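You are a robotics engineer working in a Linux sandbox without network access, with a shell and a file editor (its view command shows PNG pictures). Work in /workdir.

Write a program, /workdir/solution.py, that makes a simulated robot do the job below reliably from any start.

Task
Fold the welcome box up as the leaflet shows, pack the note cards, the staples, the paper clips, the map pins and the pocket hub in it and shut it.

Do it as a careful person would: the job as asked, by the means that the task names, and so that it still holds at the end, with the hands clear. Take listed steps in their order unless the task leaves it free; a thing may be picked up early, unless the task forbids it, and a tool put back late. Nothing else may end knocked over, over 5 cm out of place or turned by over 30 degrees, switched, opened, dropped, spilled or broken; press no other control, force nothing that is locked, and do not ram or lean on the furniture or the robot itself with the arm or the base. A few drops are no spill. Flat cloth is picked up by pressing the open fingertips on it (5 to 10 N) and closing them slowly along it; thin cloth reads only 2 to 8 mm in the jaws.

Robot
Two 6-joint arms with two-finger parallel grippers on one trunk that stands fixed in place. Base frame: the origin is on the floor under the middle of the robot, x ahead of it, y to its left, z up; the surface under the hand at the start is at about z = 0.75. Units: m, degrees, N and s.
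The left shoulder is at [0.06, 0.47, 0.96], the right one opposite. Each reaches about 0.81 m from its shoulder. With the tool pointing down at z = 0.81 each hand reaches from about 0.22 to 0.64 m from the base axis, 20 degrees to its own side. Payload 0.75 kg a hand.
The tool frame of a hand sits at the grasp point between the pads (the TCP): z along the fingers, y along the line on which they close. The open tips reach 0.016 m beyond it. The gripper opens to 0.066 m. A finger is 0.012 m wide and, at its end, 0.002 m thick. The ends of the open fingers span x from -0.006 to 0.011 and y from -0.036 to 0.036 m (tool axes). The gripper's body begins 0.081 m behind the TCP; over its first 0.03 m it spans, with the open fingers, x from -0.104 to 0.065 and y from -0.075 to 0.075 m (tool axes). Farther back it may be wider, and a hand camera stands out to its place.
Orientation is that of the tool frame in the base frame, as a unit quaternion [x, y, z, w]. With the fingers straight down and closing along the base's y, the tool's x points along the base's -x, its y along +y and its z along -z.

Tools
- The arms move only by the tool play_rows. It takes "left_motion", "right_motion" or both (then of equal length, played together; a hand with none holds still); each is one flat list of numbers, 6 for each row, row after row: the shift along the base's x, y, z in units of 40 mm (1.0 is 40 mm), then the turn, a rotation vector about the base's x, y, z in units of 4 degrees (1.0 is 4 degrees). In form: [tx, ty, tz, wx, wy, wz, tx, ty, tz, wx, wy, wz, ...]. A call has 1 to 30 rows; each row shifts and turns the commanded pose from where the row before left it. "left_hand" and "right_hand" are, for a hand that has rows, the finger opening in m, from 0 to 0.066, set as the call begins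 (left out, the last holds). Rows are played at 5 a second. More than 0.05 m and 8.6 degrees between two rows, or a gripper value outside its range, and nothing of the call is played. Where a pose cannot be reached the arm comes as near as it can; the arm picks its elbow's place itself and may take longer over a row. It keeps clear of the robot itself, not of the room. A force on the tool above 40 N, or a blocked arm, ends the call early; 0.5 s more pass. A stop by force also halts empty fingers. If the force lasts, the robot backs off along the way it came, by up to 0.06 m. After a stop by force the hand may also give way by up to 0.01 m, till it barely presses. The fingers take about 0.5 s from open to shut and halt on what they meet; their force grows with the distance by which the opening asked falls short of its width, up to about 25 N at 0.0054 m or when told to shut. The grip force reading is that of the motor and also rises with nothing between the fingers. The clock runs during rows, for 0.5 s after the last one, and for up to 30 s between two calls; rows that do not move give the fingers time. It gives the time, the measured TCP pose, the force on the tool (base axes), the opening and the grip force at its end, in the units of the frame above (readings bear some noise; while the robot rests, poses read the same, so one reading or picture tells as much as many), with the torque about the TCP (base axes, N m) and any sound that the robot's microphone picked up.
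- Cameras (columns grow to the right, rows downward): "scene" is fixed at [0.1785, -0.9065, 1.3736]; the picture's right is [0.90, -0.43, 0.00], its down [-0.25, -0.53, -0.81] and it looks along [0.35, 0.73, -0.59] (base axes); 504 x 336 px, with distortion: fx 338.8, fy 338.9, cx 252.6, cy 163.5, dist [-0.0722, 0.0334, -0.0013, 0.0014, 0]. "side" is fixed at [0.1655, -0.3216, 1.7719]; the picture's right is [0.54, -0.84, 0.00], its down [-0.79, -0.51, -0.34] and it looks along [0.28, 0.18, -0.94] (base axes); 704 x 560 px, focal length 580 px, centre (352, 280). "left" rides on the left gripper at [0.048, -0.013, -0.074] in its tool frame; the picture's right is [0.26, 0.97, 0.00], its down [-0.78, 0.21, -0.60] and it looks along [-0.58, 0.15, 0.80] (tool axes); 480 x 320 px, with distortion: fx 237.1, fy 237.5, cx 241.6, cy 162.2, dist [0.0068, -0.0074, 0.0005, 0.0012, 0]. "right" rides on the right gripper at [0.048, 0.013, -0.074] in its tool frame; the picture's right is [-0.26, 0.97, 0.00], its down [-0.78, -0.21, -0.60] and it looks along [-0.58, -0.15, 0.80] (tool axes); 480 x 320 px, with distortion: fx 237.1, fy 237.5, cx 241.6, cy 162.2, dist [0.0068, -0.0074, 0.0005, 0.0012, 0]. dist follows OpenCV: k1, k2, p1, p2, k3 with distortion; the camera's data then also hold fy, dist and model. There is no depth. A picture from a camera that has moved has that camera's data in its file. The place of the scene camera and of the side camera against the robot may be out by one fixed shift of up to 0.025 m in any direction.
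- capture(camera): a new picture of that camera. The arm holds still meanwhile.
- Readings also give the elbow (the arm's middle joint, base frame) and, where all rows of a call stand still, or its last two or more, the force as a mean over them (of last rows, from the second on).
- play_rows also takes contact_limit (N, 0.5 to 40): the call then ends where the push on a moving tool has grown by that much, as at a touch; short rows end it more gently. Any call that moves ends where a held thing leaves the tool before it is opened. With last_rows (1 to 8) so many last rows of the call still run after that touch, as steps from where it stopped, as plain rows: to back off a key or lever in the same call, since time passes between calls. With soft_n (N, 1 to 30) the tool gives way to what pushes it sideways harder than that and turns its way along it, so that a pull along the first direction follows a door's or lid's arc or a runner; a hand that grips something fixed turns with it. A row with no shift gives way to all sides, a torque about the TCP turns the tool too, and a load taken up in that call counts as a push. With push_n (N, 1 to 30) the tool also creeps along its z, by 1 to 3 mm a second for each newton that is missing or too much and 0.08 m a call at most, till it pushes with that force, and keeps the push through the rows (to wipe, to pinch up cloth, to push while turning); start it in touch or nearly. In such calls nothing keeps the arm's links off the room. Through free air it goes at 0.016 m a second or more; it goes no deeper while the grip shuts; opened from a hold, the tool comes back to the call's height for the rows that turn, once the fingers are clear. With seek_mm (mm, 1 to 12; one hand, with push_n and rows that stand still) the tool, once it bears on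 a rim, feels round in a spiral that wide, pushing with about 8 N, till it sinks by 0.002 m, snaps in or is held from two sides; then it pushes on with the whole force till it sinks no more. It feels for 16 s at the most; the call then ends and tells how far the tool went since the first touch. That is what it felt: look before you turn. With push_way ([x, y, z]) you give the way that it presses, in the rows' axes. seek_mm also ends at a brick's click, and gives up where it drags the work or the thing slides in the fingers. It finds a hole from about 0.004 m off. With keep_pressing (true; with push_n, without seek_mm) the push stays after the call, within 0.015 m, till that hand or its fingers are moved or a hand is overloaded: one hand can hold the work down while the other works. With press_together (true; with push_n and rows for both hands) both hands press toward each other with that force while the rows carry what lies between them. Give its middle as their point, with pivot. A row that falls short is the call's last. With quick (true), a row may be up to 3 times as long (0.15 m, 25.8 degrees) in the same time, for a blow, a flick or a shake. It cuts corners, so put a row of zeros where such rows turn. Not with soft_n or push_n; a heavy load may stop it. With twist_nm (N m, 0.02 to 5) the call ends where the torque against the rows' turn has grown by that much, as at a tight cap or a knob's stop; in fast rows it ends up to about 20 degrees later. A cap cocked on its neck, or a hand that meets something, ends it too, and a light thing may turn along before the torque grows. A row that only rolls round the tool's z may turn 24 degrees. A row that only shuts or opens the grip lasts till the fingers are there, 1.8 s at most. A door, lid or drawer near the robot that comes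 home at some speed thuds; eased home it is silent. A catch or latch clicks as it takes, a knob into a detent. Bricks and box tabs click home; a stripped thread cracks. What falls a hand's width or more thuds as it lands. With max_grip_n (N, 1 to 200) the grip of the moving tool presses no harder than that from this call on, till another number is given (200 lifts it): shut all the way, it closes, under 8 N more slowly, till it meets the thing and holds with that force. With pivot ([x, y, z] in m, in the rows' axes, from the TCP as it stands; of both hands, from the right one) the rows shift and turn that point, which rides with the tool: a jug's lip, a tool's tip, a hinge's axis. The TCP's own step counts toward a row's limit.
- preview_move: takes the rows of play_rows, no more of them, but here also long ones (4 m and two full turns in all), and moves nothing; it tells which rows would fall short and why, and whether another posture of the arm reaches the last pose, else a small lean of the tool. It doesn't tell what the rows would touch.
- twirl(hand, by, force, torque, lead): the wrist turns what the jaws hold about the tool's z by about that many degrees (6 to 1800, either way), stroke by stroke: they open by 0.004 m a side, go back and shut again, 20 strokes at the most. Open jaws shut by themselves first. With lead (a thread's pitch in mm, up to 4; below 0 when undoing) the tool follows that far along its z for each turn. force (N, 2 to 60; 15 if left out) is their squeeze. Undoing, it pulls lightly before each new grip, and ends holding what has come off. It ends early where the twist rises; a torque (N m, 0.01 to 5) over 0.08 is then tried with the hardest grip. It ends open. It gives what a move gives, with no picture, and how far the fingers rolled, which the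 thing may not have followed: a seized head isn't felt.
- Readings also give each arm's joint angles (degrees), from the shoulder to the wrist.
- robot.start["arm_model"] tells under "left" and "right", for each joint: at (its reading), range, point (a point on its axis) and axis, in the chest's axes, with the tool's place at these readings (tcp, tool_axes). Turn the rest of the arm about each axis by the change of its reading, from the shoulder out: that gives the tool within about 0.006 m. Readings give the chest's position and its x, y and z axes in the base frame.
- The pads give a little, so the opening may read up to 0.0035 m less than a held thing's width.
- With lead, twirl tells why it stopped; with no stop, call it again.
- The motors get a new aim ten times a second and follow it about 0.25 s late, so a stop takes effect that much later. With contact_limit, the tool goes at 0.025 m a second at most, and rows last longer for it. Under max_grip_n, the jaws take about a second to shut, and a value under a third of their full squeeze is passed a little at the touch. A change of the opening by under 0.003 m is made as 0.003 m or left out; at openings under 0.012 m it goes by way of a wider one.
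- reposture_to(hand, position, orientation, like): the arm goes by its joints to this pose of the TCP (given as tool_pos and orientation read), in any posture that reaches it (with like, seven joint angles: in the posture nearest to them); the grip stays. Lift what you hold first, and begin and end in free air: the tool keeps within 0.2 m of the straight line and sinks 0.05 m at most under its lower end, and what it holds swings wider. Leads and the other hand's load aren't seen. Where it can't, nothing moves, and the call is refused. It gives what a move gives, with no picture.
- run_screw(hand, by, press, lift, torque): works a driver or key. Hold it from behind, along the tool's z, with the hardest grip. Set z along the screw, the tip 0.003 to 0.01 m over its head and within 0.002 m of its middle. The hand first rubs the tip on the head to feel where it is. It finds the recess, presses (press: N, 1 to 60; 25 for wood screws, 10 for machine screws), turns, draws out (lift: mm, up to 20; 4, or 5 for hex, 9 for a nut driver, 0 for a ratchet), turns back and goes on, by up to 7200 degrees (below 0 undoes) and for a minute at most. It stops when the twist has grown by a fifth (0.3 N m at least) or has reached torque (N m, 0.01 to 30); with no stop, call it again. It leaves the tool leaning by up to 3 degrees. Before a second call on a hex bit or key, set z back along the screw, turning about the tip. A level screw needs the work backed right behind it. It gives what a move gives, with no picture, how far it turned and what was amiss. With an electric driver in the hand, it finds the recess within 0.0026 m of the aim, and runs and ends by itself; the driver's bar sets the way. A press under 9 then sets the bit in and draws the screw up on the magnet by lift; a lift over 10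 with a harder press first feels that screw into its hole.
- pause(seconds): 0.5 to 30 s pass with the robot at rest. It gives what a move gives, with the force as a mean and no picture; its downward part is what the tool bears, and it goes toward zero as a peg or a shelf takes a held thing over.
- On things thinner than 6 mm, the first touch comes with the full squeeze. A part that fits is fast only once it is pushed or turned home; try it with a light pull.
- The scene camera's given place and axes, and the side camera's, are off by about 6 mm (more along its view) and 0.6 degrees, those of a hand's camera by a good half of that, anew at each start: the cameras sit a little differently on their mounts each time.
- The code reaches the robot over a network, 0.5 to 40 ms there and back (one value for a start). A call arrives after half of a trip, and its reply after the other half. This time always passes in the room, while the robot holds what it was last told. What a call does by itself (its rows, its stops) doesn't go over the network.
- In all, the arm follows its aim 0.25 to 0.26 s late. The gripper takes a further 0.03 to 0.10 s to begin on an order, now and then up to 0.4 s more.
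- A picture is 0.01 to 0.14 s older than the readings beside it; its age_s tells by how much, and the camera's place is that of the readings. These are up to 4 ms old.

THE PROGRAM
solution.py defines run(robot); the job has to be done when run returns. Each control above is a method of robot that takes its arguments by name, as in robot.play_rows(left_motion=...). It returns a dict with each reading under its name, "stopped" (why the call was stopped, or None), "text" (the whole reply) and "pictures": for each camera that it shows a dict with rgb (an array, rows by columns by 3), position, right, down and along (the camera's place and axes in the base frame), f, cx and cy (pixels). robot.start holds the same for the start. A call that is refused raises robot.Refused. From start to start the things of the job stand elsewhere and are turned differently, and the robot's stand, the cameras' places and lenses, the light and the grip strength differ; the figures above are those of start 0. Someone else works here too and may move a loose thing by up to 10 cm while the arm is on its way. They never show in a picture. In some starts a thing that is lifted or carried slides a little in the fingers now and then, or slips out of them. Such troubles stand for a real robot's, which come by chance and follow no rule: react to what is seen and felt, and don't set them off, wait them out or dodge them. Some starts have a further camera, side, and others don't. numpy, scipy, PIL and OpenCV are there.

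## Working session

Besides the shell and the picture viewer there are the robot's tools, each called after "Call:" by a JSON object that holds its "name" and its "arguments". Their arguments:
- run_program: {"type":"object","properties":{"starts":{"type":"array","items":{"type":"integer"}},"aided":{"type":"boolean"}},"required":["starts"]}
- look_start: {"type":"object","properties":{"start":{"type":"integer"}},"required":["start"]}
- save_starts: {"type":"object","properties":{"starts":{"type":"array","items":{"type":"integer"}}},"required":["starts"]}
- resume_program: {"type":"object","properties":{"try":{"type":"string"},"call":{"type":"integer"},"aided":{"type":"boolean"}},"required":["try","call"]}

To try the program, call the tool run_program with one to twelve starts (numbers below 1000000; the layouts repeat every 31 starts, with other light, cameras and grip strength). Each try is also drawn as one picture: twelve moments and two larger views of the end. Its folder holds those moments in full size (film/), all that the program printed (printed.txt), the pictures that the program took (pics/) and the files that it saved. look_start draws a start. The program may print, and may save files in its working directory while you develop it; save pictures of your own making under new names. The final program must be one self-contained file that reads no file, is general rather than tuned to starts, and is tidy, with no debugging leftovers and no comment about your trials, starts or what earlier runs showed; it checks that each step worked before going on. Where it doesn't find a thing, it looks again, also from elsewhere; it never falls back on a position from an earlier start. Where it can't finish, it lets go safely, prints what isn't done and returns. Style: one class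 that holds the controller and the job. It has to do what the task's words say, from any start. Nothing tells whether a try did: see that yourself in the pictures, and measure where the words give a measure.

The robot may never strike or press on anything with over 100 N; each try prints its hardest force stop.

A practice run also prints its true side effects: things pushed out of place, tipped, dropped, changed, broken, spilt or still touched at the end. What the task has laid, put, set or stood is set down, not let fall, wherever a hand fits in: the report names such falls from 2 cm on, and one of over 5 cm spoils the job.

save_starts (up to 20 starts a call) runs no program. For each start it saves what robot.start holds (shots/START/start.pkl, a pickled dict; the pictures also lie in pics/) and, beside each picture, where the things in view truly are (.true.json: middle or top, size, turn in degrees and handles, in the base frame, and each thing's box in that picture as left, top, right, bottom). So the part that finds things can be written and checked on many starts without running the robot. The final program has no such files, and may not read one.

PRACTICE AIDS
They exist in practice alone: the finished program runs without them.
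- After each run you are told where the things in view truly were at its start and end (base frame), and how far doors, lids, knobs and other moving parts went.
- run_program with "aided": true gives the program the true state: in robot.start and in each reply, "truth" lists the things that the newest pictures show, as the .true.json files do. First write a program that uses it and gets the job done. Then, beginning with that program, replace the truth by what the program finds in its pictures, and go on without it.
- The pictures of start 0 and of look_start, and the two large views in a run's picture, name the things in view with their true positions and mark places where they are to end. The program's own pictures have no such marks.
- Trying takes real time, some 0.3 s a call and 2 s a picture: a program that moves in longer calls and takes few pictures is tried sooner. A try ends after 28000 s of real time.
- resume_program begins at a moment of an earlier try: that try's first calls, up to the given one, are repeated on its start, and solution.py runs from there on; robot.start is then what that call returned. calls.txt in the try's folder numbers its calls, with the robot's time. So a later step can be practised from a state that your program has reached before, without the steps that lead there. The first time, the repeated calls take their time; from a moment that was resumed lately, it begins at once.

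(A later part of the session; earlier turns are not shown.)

View /workdir/v/b.png

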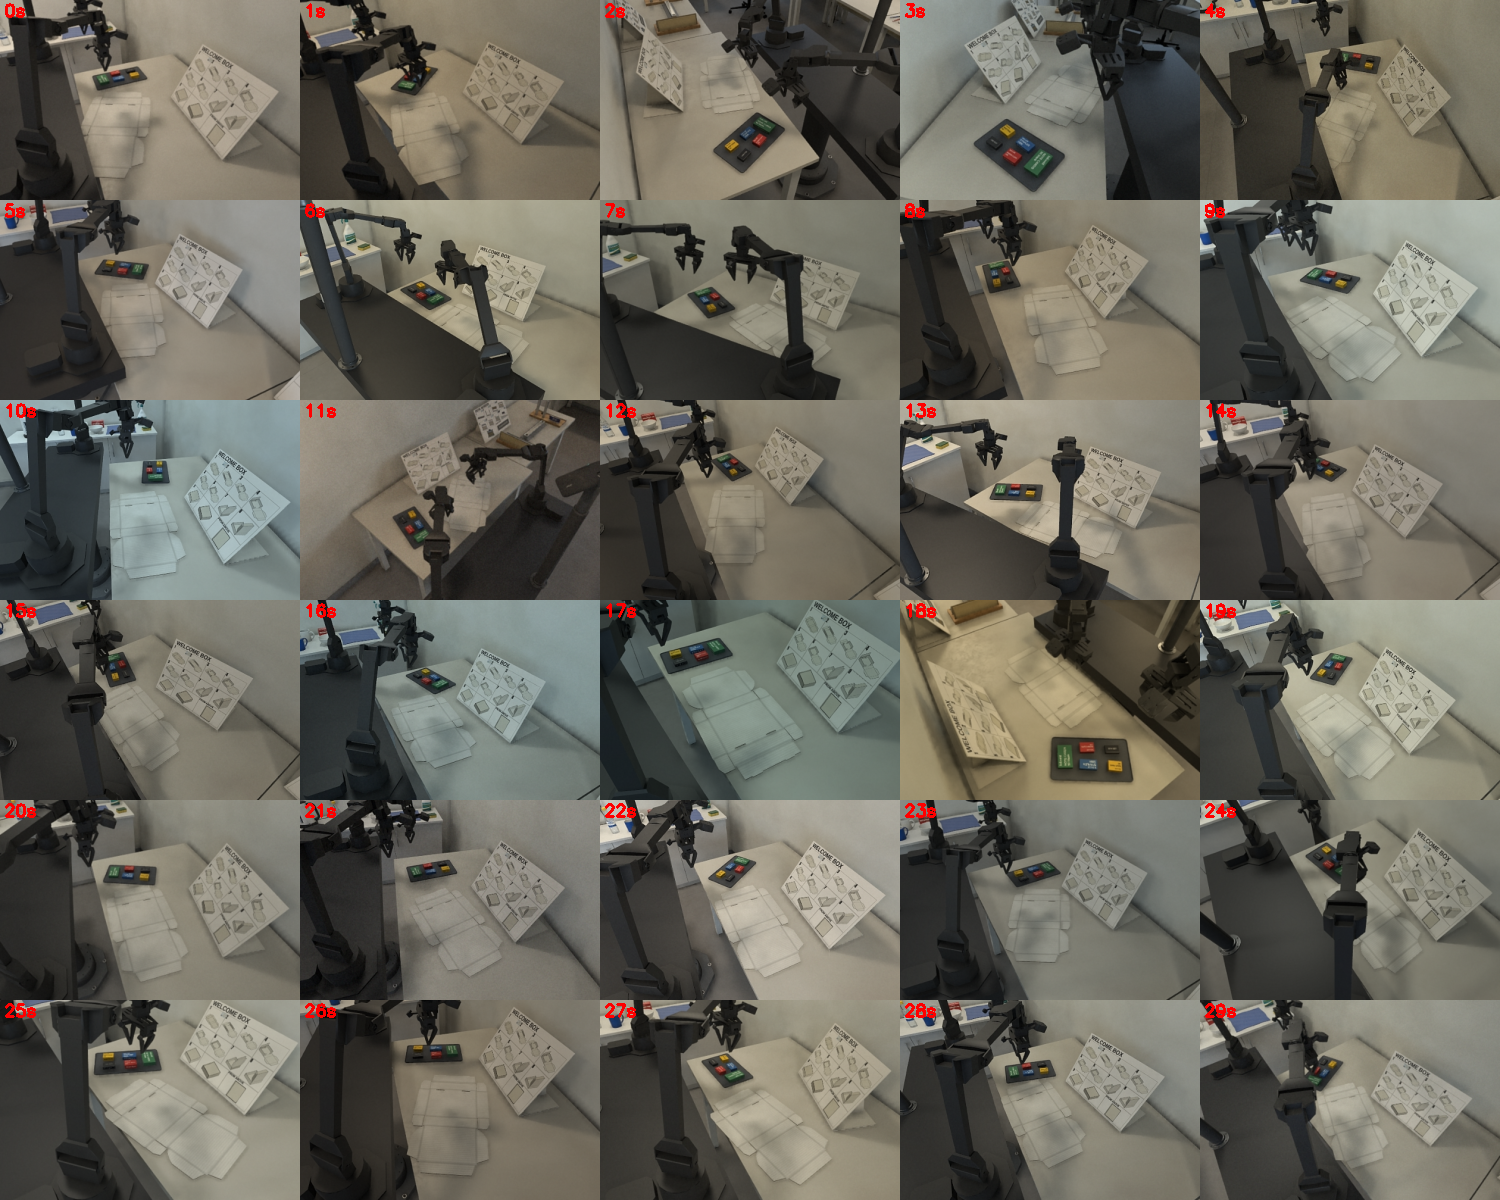

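```bash
cd /workdir; ls; cat mk; wc p/*.py src/*.py
```

```text
__pycache__
mk
p
pics
runs
shots
show.py
solution.py
src
start0
t1.py
t2.py
t3.py
t4.py
t5.py
t6.py
t7.py
t8.py
v
#!/bin/sh
cd /workdir; cat p/[0-9]*.py p/dev.py p/x.py > solution.py; python3 -m py_compile solution.py
  270  1578 11236 p/1geom.py
  203  1151 10385 p/2arm.py
    0     0     0 p/3see.py
  251  1742 15245 p/4job.py
   58   211  3484 p/dev.py
   21    51  1241 p/x.py
  119   424  7205 src/ctl.py
   51   178  2612 src/dev.py
   24    52  1122 src/e1.py
   28    79  1404 src/e2.py
   21    60  1329 src/e3.py
   17    54  1296 src/e4.py
   98   203  5446 src/flat.py
   55   165  2943 src/kin.py
  235  1599 13743 src/old_job.py
   33   293  2428 src/old_lock.py
 1484  7840 81119 total
```

```bash
cd /workdir; cat p/1geom.py
```

```text
"""Folds a roll-end mailer box, packs five goods into it and shuts it."""
import re
from functools import lru_cache
from types import SimpleNamespace as Rec

import cv2
import numpy as np
from scipy.ndimage import gaussian_filter1d
from scipy.optimize import least_squares
from scipy.spatial.distance import cdist
from scipy.spatial.transform import Rotation

rad, deg, norm = np.radians, np.degrees, np.linalg.norm
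TABLE = 0.75
TRAY = np.array([0.085, 0.15, 0.008])                     # half width, half length, height
OTHER = {"left": "right", "right": "left"}

# The arms: shoulders, joint signs, limits and axes, link masses (link, kg, centre).
SHOULDER = {"left": np.array([0.06, 0.47, 0.96]), "right": np.array([0.06, -0.47, 0.96])}
JOINT_SIGN = {"left": np.array([-1.0, 1, 1, -1, 1, -1]), "right": np.ones(6)}
JOINT_LOW = rad([-175, -104, 2, -175, -105, -175])
JOINT_HIGH = rad([175, 70, 178, 175, 126, 175])
JOINT_AXIS = (2, 1, 1, 2, 1, 2)
MASSES = ((1, 0.79, (0.02, 0, 0.22)), (2, 0.32, (0, 0, 0.105)), (3, 0.41, (0, 0, 0.05)),
          (4, 0.12, (0, 0, 0.047)), (5, 0.6, (-0.012, 0, -0.11)))
GIVE = np.array([1.0, 0.27, 0.27, 2.0, 1.1, 5])           # degrees per N m of a push
SAG = np.array([0, 0.17, 0.22, 1.0, 0.6, 5])              # degrees per N m of these masses
STICK = np.array([0.25, 0.1, 0.22, 0.1, 0.13, 0.25])      # degrees lost to friction
STICK_LOAD = np.array([0, 0.095, 0.07, 0, 0, 0])          # more of them per N m
TIP, WIDE = 0.016, 0.066                                  # fingertip beyond the TCP; full opening

# The blank, lying flat: origin under the middle of its floor, y toward the lid.
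BOARD = 0.0028


def both_sides(half):
    return half + [(-x, y) for x, y in half[::-1]]


def blank_panels():
    """Each panel's parent, a point of its crease, its way out from there, and its outline."""
    panels = {
        "floor": (None, (0, 0), (1, 0), both_sides([(0.1015, -0.0816), (0.1015, 0.0816)])),
        "front wall": ("floor", (0, -0.0816), (0, -1), both_sides([(0.1023, -0.1295), (0.1023, -0.0816)])),
        "wall top": ("front wall", (0, -0.1295), (0, -1), both_sides([(0.099, -0.1364), (0.099, -0.1295)])),
        "inner wall": ("wall top", (0, -0.1364), (0, -1), both_sides([(0.0954, -0.1835), (0.099, -0.1364)])),
        "back wall": ("floor", (0, 0.0816), (0, 1), both_sides([(0.101, 0.0816), (0.101, 0.1291)])),
        "lid": ("back wall", (0, 0.1291), (0, 1), both_sides([(0.0968, 0.1291), (0.0968, 0.2823)])),
        "lid flap": ("lid", (0, 0.2823), (0, 1), both_sides([(0.0922, 0.2823), (0.08, 0.321)])),
    }
    paired = {
        "side": ("floor", (0.1015, 0), (1, 0),
                 [(0.1015, -0.0782), (0.149, -0.0782), (0.149, 0.0782), (0.1015, 0.0782)]),
        "front ear": ("side", (0.126, -0.0782), (0, -1),
                      [(0.1045, -0.1395), (0.1374, -0.1395), (0.1475, -0.1187), (0.1475, -0.0782),
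                       (0.1045, -0.0782)]),
        "back ear": ("side", (0.126, 0.0782), (0, 1),
                     [(0.1045, 0.0782), (0.1475, 0.0782), (0.1475, 0.113), (0.137, 0.132), (0.1045, 0.132)]),
        "lid wing": ("lid", (0.0968, 0.219), (1, 0),
                     [(0.0968, 0.135), (0.1087, 0.139), (0.121, 0.1494), (0.131, 0.1643), (0.137, 0.1785),
                      (0.137, 0.259), (0.0968, 0.2745)]),
    }
    for side, s in (("right ", 1), ("left ", -1)):
        for name, (parent, at, out, outline) in paired.items():
            panels[side + name] = (side + parent if parent == "side" else parent, (s * at[0], at[1]),
                                   (s * out[0], out[1]), [(s * x, y) for x, y in outline[::s]])
    return {name: Rec(parent=parent, outline=np.array(outline),
                      extent=((*np.min(outline, 0), 0), (*np.max(outline, 0), BOARD)),
                      crease=pose([*at, BOARD / 2], rot_z(np.arctan2(out[1], out[0]))))
            for name, (parent, at, out, outline) in panels.items()}


def rot_x(a):
    c, s = np.cos(a), np.sin(a)
    return np.array([[1, 0, 0], [0, c, -s], [0, s, c]])


def rot_y(a):
    c, s = np.cos(a), np.sin(a)
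    return np.array([[c, 0, s], [0, 1, 0], [-s, 0, c]])


def rot_z(a):
    c, s = np.cos(a), np.sin(a)
    return np.array([[c, -s, 0], [s, c, 0], [0, 0, 1]])


def rot_vector(R):
    return cv2.Rodrigues(np.array(R, float))[0].ravel()


def rot_matrix(v):
    return cv2.Rodrigues(np.array(v, float))[0]


def pose(p=(0, 0, 0), R=np.eye(3)):
    T = np.eye(4)
    T[:3, :3], T[:3, 3] = R, p
    return T


def inverse(T):
    return pose(-T[:3, :3].T @ T[:3, 3], T[:3, :3].T)


def apply(T, points):
    return np.asarray(points, float) @ T[:3, :3].T + T[:3, 3]


def unit(v):
    return np.asarray(v, float) / norm(v)


def wrap(a):
    return (a + np.pi) % (2 * np.pi) - np.pi


def heading(T):
    return np.arctan2(T[1, 0], T[0, 0])


def axes(z, y):
    """The orientation with this z axis and its y axis nearest to the given one."""
    z = unit(z)
    y = unit(np.asarray(y, float) - z * np.dot(y, z))
    return np.c_[np.cross(y, z), y, z]


def blend(A, B, s):
    turn = rot_matrix(rot_vector(B[:3, :3] @ A[:3, :3].T) * s)
    return pose(A[:3, 3] + (B[:3, 3] - A[:3, 3]) * s, turn @ A[:3, :3])


def in_rows(start, path, speed, spin):
    """The poses, five a second, that follow a path at these speeds (m/s, degrees/s)."""
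    rows = []
    for goal in path:
        seconds = max(norm(goal[:3, 3] - start[:3, 3]) / speed,
                      deg(norm(rot_vector(goal[:3, :3] @ start[:3, :3].T))) / spin)
        n = max(1, int(np.ceil(5 * seconds)))
        rows += [blend(start, goal, (i + 1) / n) for i in range(n)]
        start = goal
    return rows


def as_rows(poses):
    return [float(v) for A, B in zip(poses, poses[1:])
            for v in (*(B[:3, 3] - A[:3, 3]) / 0.04, *deg(rot_vector(B[:3, :3] @ A[:3, :3].T)) / 4)]


def tip_at(frame, point, R, tool_point=(0, 0, TIP)):
    """The tool pose that puts a point of the tool on a point of the frame, turned by R in that frame."""
    return frame @ pose(np.asarray(point, float) - R @ np.asarray(tool_point, float), R)


def link_frames(hand, q):
    frames = [pose(SHOULDER[hand], rot_z(q[0]))]
    for p, R in (((0, 0, 0), rot_y(q[1])), ((0.05955, 0, 0.3), rot_y(q[2])), ((0, 0, 0.2), rot_z(q[3])),
                 ((0, 0, 0.1), rot_y(q[4])), ((0, 0, 0.1998), rot_z(q[5]))):
        frames.append(frames[-1] @ pose(p, R))
    return frames


def forward(hand, q):
    return link_frames(hand, q)[-1]


def joints_for(hand, T, near=None):
    """The joint angles of a tool pose, or None where it is too far."""
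    wrist = T[:3, 3] - 0.1998 * T[:3, 2] - SHOULDER[hand]
    upper, fore, crook = np.hypot(0.05955, 0.3), 0.3, np.arctan2(0.05955, 0.3)
    c = (wrist @ wrist - upper ** 2 - fore ** 2) / (2 * upper * fore)
    if abs(c) > 0.985:
        return None
    bend = np.arccos(c)
    q1 = np.arctan2(wrist[1], wrist[0])
    q2 = np.arctan2(norm(wrist[:2]), wrist[2]) - np.arctan2(fore * np.sin(bend), upper + fore * c) - crook
    M = (rot_z(q1) @ rot_y(q2 + bend + crook)).T @ T[:3, :3]
    q = np.array([q1, q2, bend + crook, np.arctan2(M[1, 2], M[0, 2]), np.arccos(np.clip(M[2, 2], -1, 1)),
                  np.arctan2(M[2, 1], -M[2, 0])])
    if near is None:
        return q if abs(q[3]) < rad(110) else wrap(q + [0, 0, 0, np.pi, -2 * q[4], np.pi])
    both = (q, q + [0, 0, 0, np.pi, -2 * q[4], np.pi])
    return min((near + wrap(x - near) for x in both), key=lambda x: np.abs(x - near).sum())


def joint_room(q):
    return -99 if q is None else deg(min((q - JOINT_LOW).min(), (JOINT_HIGH - q).min()))


def joint_path(hand, poses, q=None):
    """Joint angles along poses, with more rows where the wrist swings; None where the arm can't follow."""
    path = []
    for T in poses:
        goals = [T]
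        while goals:
            new = joints_for(hand, goals[-1], q)
            if joint_room(new) < 4 or abs(new[4]) < rad(7) or len(goals) > 4:
                return None
            if q is not None and np.abs(new - q).max() > rad(10):
                goals.append(blend(forward(hand, q), goals[-1], 0.5))
            else:
                q = new
                path.append(q)
                goals.pop()
    return path


def joint_torques(frames, link, point, force):
    """What a force at a point of a link asks of each joint."""
    return np.array([np.cross(point - T[:3, 3], force) @ T[:3, k] if j <= link else 0.0
                     for j, (T, k) in enumerate(zip(frames, JOINT_AXIS))])


def weight_torques(frames):
    return sum(joint_torques(frames, link, apply(frames[link], centre), (0, 0, -9.81 * mass))
               for link, mass, centre in MASSES)


def panel_frames(place, angles):
    """For each panel, what takes its points from the flat blank to the room."""
    frames = {}
    for name, panel in PANELS.items():
        frames[name] = place if panel.parent is None else (
            frames[panel.parent] @ panel.crease @ pose(R=rot_y(-rad(angles[name]))) @ inverse(panel.crease))
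    return frames


@lru_cache(None)
def hand_points(opening):
    """Points on the fingers, and points on the rest of the hand, in the tool frame."""
    fingers = [(sx * (0.0055 + 0.33 * min(d, 0.068)), sy * (opening / 2 + y), TIP - d)
               for d in (0, 0.012, 0.024, 0.036, 0.05, 0.07, 0.09) for sx in (-1, 0, 1) for sy in (-1, 1)
               for y in (0.1 * d, min(0.0017 + 0.45 * d, 0.017 + 0.14 * d))]
    body = [(x, y, z) for x in (-0.024, 0.028) for y in np.linspace(-0.072, 0.072, 7) for z in (-0.075, -0.11)]
    body += [(x, y, z) for y in (-0.025, 0.025) for x, z in (
        (0.065, -0.078), (0.06, -0.105), (-0.07, -0.1), (-0.095, -0.09), (-0.115, -0.085), (-0.125, -0.12),
        (-0.095, -0.15), (-0.06, -0.17), (0.035, -0.14), (0.035, -0.17), (0.03, -0.21), (-0.03, -0.21))]
    return np.array(fingers), np.array(body)


def arm_points(hand, q, opening):
    """Points on the fingers, and points on the rest of the hand and the forearm, in the room."""
    frames = link_frames(hand, q)
    fingers, body = (apply(frames[5], points) for points in hand_points(round(opening, 3)))
    forearm = [(x, y, z) for z in (0, 0.06, 0.12, 0.18, 0.24, 0.29) for x, y in ((0.03, 0), (-0.02, 0.04), (-0.02, -0.04))]
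    return fingers, np.vstack([body, apply(frames[2], forearm)])


def outside(points, low, high):
    """How far points lie outside a box with these corners; below zero inside it."""
    over = np.maximum(np.asarray(low) - points, points - np.asarray(high))
    return norm(np.maximum(over, 0), axis=-1) + np.minimum(over.max(-1), 0)


def jaw_gap(length, pin, angle, tilt):
    """The opening that holds a panel at an angle, one fingertip resting this far inside its crease."""
    a, t = rad(angle), rad(tilt)
    if angle - tilt > 84:                                 # the other one's tip is on the panel's face
        return (BOARD / 2 * (1 + np.cos(a)) + pin * np.sin(a)) / np.sin(a - t)
    return (pin * np.cos(t) + length * np.cos(a - t) + BOARD / 2 * (np.sin(a - t) - np.sin(t))
            - 0.1 * (length * np.sin(a - t) - pin * np.sin(t)))


class Trouble(Exception):
    """A step can't be done or didn't work."""


PANELS = blank_panels()
DOWN = axes((0, 0, -1), (0, 1, 0))
```

```bash
cd /workdir; cat p/2arm.py
```

```text
class BoxPacker:
    """Drives both arms, keeps a model of the box and the goods up to date, and does the job."""

    def __init__(self, robot):
        self.robot = robot
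        self.reading = robot.start
        self.arm = {hand: Rec(offset=np.zeros(6), slack=np.zeros(6), lag=np.zeros(6), force=np.zeros(3), opening=WIDE,
                              command=None, q=None) for hand in SHOULDER}
        self.place = None
        self.angle = {name: 0.0 for name in PANELS}
        self.keep = 0.59
        self.tray = None
        self.far_limit = ([0], [0.6])

    # ------------------------------------------------------------------ the arms

    def call(self, control, **arguments):
        reply = getattr(self.robot, control)(**arguments)
        if "left_tool_pos" in reply:
            self.reading = reply
        return reply

    def read_pose(self, hand):
        return pose(self.reading[hand + "_tool_pos"],
                    Rotation.from_quat(self.reading[hand + "_orientation"]).as_matrix())

    def read_joints(self, hand):
        return rad(np.array(self.reading[hand + "_joint angles"])[[0, 1, 3, 4, 5, 6]]) * JOINT_SIGN[hand]

    def tool(self, hand):
        """Where the tool is, with the joints' zero errors taken out."""
        q = self.read_joints(hand)
        return forward(hand, q + self.arm[hand].offset) @ inverse(forward(hand, q)) @ self.read_pose(hand)

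    def aim(self, hand):
        return forward(hand, self.arm[hand].q)

    def opening(self, hand):
        return self.reading[hand + "_opening"]

    def reposture(self, hand, q):
        """Goes by the joints; this also makes the commanded pose known, from which rows count."""
        arm = self.arm[hand]
        T = forward(hand, q - arm.offset)
        reply = self.call("reposture_to", hand=hand, position=T[:3, 3].tolist(),
                          orientation=Rotation.from_matrix(T[:3, :3]).as_quat().tolist(),
                          like=np.insert(deg((q - arm.offset) * JOINT_SIGN[hand]), 2, 0).tolist())
        if reply["stopped"]:
            self.settle()
            raise Trouble(f"the {hand} arm stopped: {reply['stopped']}")
        arm.command, arm.q, arm.force = T, q, np.zeros(3)

    def settle(self):
        """After a stop the commands are where the arms have got to."""
        for hand, arm in self.arm.items():
            arm.command, arm.q, arm.force = self.holding(hand), self.read_joints(hand) + arm.offset, np.zeros(3)

    def holding(self, hand):
        """The command that keeps an arm where it is against its own weight."""
        q = joints_for(hand, self.read_pose(hand), self.read_joints(hand))
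        return forward(hand, q - rad(SAG * weight_torques(link_frames(hand, q))))

    def true_up(self, hand):
        """In free air, what the tool is off its aim tells how far the command is from what it was taken to be."""
        arm, tool, aim = self.arm[hand], self.tool(hand), self.aim(hand)
        if norm(self.reading[hand + "_ft_force"]) < 15:
            arm.command = pose(arm.command[:3, 3] + tool[:3, 3] - aim[:3, 3], tool[:3, :3] @ aim[:3, :3].T @ arm.command[:3, :3])

    def sync(self, hand):
        q = self.read_joints(hand) + self.arm[hand].offset
        self.reposture(hand, q - rad([0, 1.5, 0, 0, 0, 0]))

    def play(self, hand, path, opening=None, force=None, **options):
        """Plays joint angles as rows, allowing for sag and friction; force is what the fingertips are to exert."""
        arm = self.arm[hand]
        before = arm.force
        if force is not None:
            arm.force = np.array(force, float)
        if not before.any():
            arm.lag = np.zeros(6)
        if opening is not None:
            options[hand + "_hand"] = arm.opening = float(np.clip(opening, 0, WIDE))
        commands = [arm.command]
        for i, q in enumerate(path):
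            frames = link_frames(hand, q)
            weight = weight_torques(frames)
            push = joint_torques(frames, 5, apply(frames[5], (0, 0, TIP)),
                                 before + (arm.force - before) * min(1, (i + 1) / min(3, len(path))))
            step = (q - arm.q) / rad(0.15)
            arm.slack = np.clip(step, -0.5, 0.5) if arm.force[2] < -4 else np.clip(arm.slack + step, -1, 1)
            lead = (STICK + STICK_LOAD * abs(weight - 1.4 * push)) * arm.slack + GIVE * push - SAG * weight
            for goal in in_rows(arm.command, [forward(hand, q - arm.offset + arm.lag + rad(lead))], 0.24, 42):
                commands.append(goal)
                arm.q, arm.command = q, goal
        while len(commands) > 1:
            reply = self.call("play_rows", **{hand + "_motion": as_rows(commands[:31])}, **options)
            options.pop(hand + "_hand", None)
            done = 30
            if "left the tool" in str(reply["stopped"]):  # a panel gave way: both arms take up their loads again
                done = int(re.search(r"row (\d+)", reply["stopped"])[1])
                back = {hand: commands[done], OTHER[hand]: self.arm[OTHER[hand]].command}
                reply = self.call("play_rows", **{h + "_motion": as_rows([blend(self.holding(h), T, s / 3) for s in range(4)])
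                                                  for h, T in back.items()})
            if reply["stopped"] or any("out of reach" in key for key in reply):
                self.settle()
                raise Trouble(f"the {hand} arm stopped: {reply['stopped'] or 'a row fell short'}")
            commands = commands[done:]

    def move(self, hand, *poses, speed=0.1, spin=30, **options):
        """Goes straight through the poses."""
        path = joint_path(hand, in_rows(self.aim(hand), poses, speed, spin), self.arm[hand].q)
        if path is None:
            raise Trouble(f"the {hand} arm can't follow its path")
        self.play(hand, path, **options)

    def stay(self, hand, rows=1, **options):
        self.play(hand, [self.arm[hand].q] * rows, **options)

    def wait(self, seconds):
        self.call("pause", seconds=seconds)

    def room(self, hand, path, opening, others=None, free=False):
        """The least clearance along a path; with free, the fingers are to stay off the box and the table too."""
        parts = [arm_points(hand, q, opening) for q in path[::max(1, len(path) // 10)] + path[-1:]]
        fingers, body = (np.vstack(part) for part in zip(*parts))
        whole = np.vstack([fingers, body])
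        loose = whole if free else body
        gaps = [np.maximum(whole[:, 0] - 0.198, whole[:, 2] - 0.865).min(),       # the robot's stand
                (self.far_room(whole) + 0.7 * (whole[:, 2] - TABLE)).min(),
                loose[:, 2].min() - TABLE - 0.004]
        if self.tray is not None:
            gaps.append(outside(apply(inverse(self.tray), whole), -TRAY - (0, 0, 1), TRAY + (0, 0, 0.018)).min() - 0.004)
        if self.place is not None:
            for name, frame in panel_frames(self.place, self.angle).items():
                gaps.append(outside(apply(inverse(frame), loose), *PANELS[name].extent).min() - 0.007)
        if others is None:
            others = self.arm_cloud(OTHER[hand])
        if len(others):
            gaps.append(cdist(whole, others).min() - 0.03)
        return min(gaps)

    def arm_cloud(self, hand, q=None):
        return np.vstack(arm_points(hand, self.arm[hand].q if q is None else q, self.arm[hand].opening))[::2]

    def far_room(self, points):
        """How far points are from the part of the table that isn't known to be free."""
        return np.interp(points[:, 1], *self.far_limit) - points[:, 0]

    def route(self, hand, goal, height, opening):
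        """Joint angles up to a height, over, and down to the goal; None where something is in the way."""
        def raised(T):
            return pose((0, 0, max(0, height - T[2, 3]))) @ T

        start = self.aim(hand)
        up = joint_path(hand, in_rows(start, [raised(start)], 0.15, 30), self.arm[hand].q) or [self.arm[hand].q]
        down = joint_path(hand, [goal] + in_rows(goal, [goal, raised(goal)], 0.12, 30)) or joint_path(hand, [goal])
        if down is None:
            return None
        change = down[-1] - up[-1]
        n = 1 + int(max(deg(np.abs(change[[0, 3, 4, 5]]).sum() + abs(change[1] + change[2])) / 7.5,
                        deg(np.abs(change[:3]).max()) / 3.5))
        over = [up[-1] + change * i / n for i in range(n + 1)]
        if up[-1][4] * down[-1][4] > 0:
            lifted = [joints_for(hand, raised(forward(hand, q)), q) for q in over]
            if all(joint_room(q) > 2 and q[4] * np.sign(up[-1][4]) > rad(7) for q in lifted):
                over = lifted
        least = min(0, self.room(hand, up[-1:], opening, free=True), self.room(hand, down[-1:], opening, free=True))
        return (up, over, down[::-1]) if self.room(hand, over, opening, free=True) >= least - 1e-4 else None

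    def travel(self, hand, goal, height=0.84, **options):
        opening = options.get("opening", self.arm[hand].opening)
        for more in (0, 0.04, 0.08, 0.14):
            route = self.route(hand, goal, height + more, opening)
            if route:
                break
        else:
            raise Trouble(f"the {hand} arm finds no way")
        up, over, down = route
        if up[-1][4] * down[0][4] > 0:
            self.play(hand, up + over[1:-1] + down[:1], **options)
            self.note(hand, "over")
            self.true_up(hand)
        else:                                             # rows can't pass through the straight wrist
            self.play(hand, up, **options)
            self.reposture(hand, down[0])
        self.play(hand, down)
        self.note(hand, "down")
        self.true_up(hand)

    def press(self, hand, newtons):
        """Bears down with the fingertips, which are in touch; the aim counts from where they really rest."""
        arm = self.arm[hand]
        self.stay(hand, 2, force=(0, 0, -0.5 * newtons))
        arm.lag = joints_for(hand, self.read_pose(hand), arm.q) + arm.offset - arm.q
        self.stay(hand, 2, force=(0, 0, -newtons))

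    def catch_up(self, hand):
        """Makes up for most of what a loaded arm trails its aim, unless it pushes hard already."""
        arm = self.arm[hand]
        if norm(self.reading[hand + "_ft_force"]) < 20:
            arm.lag = arm.lag + 0.6 * np.clip(arm.q - arm.offset - self.read_joints(hand), -rad(2), rad(2))
```

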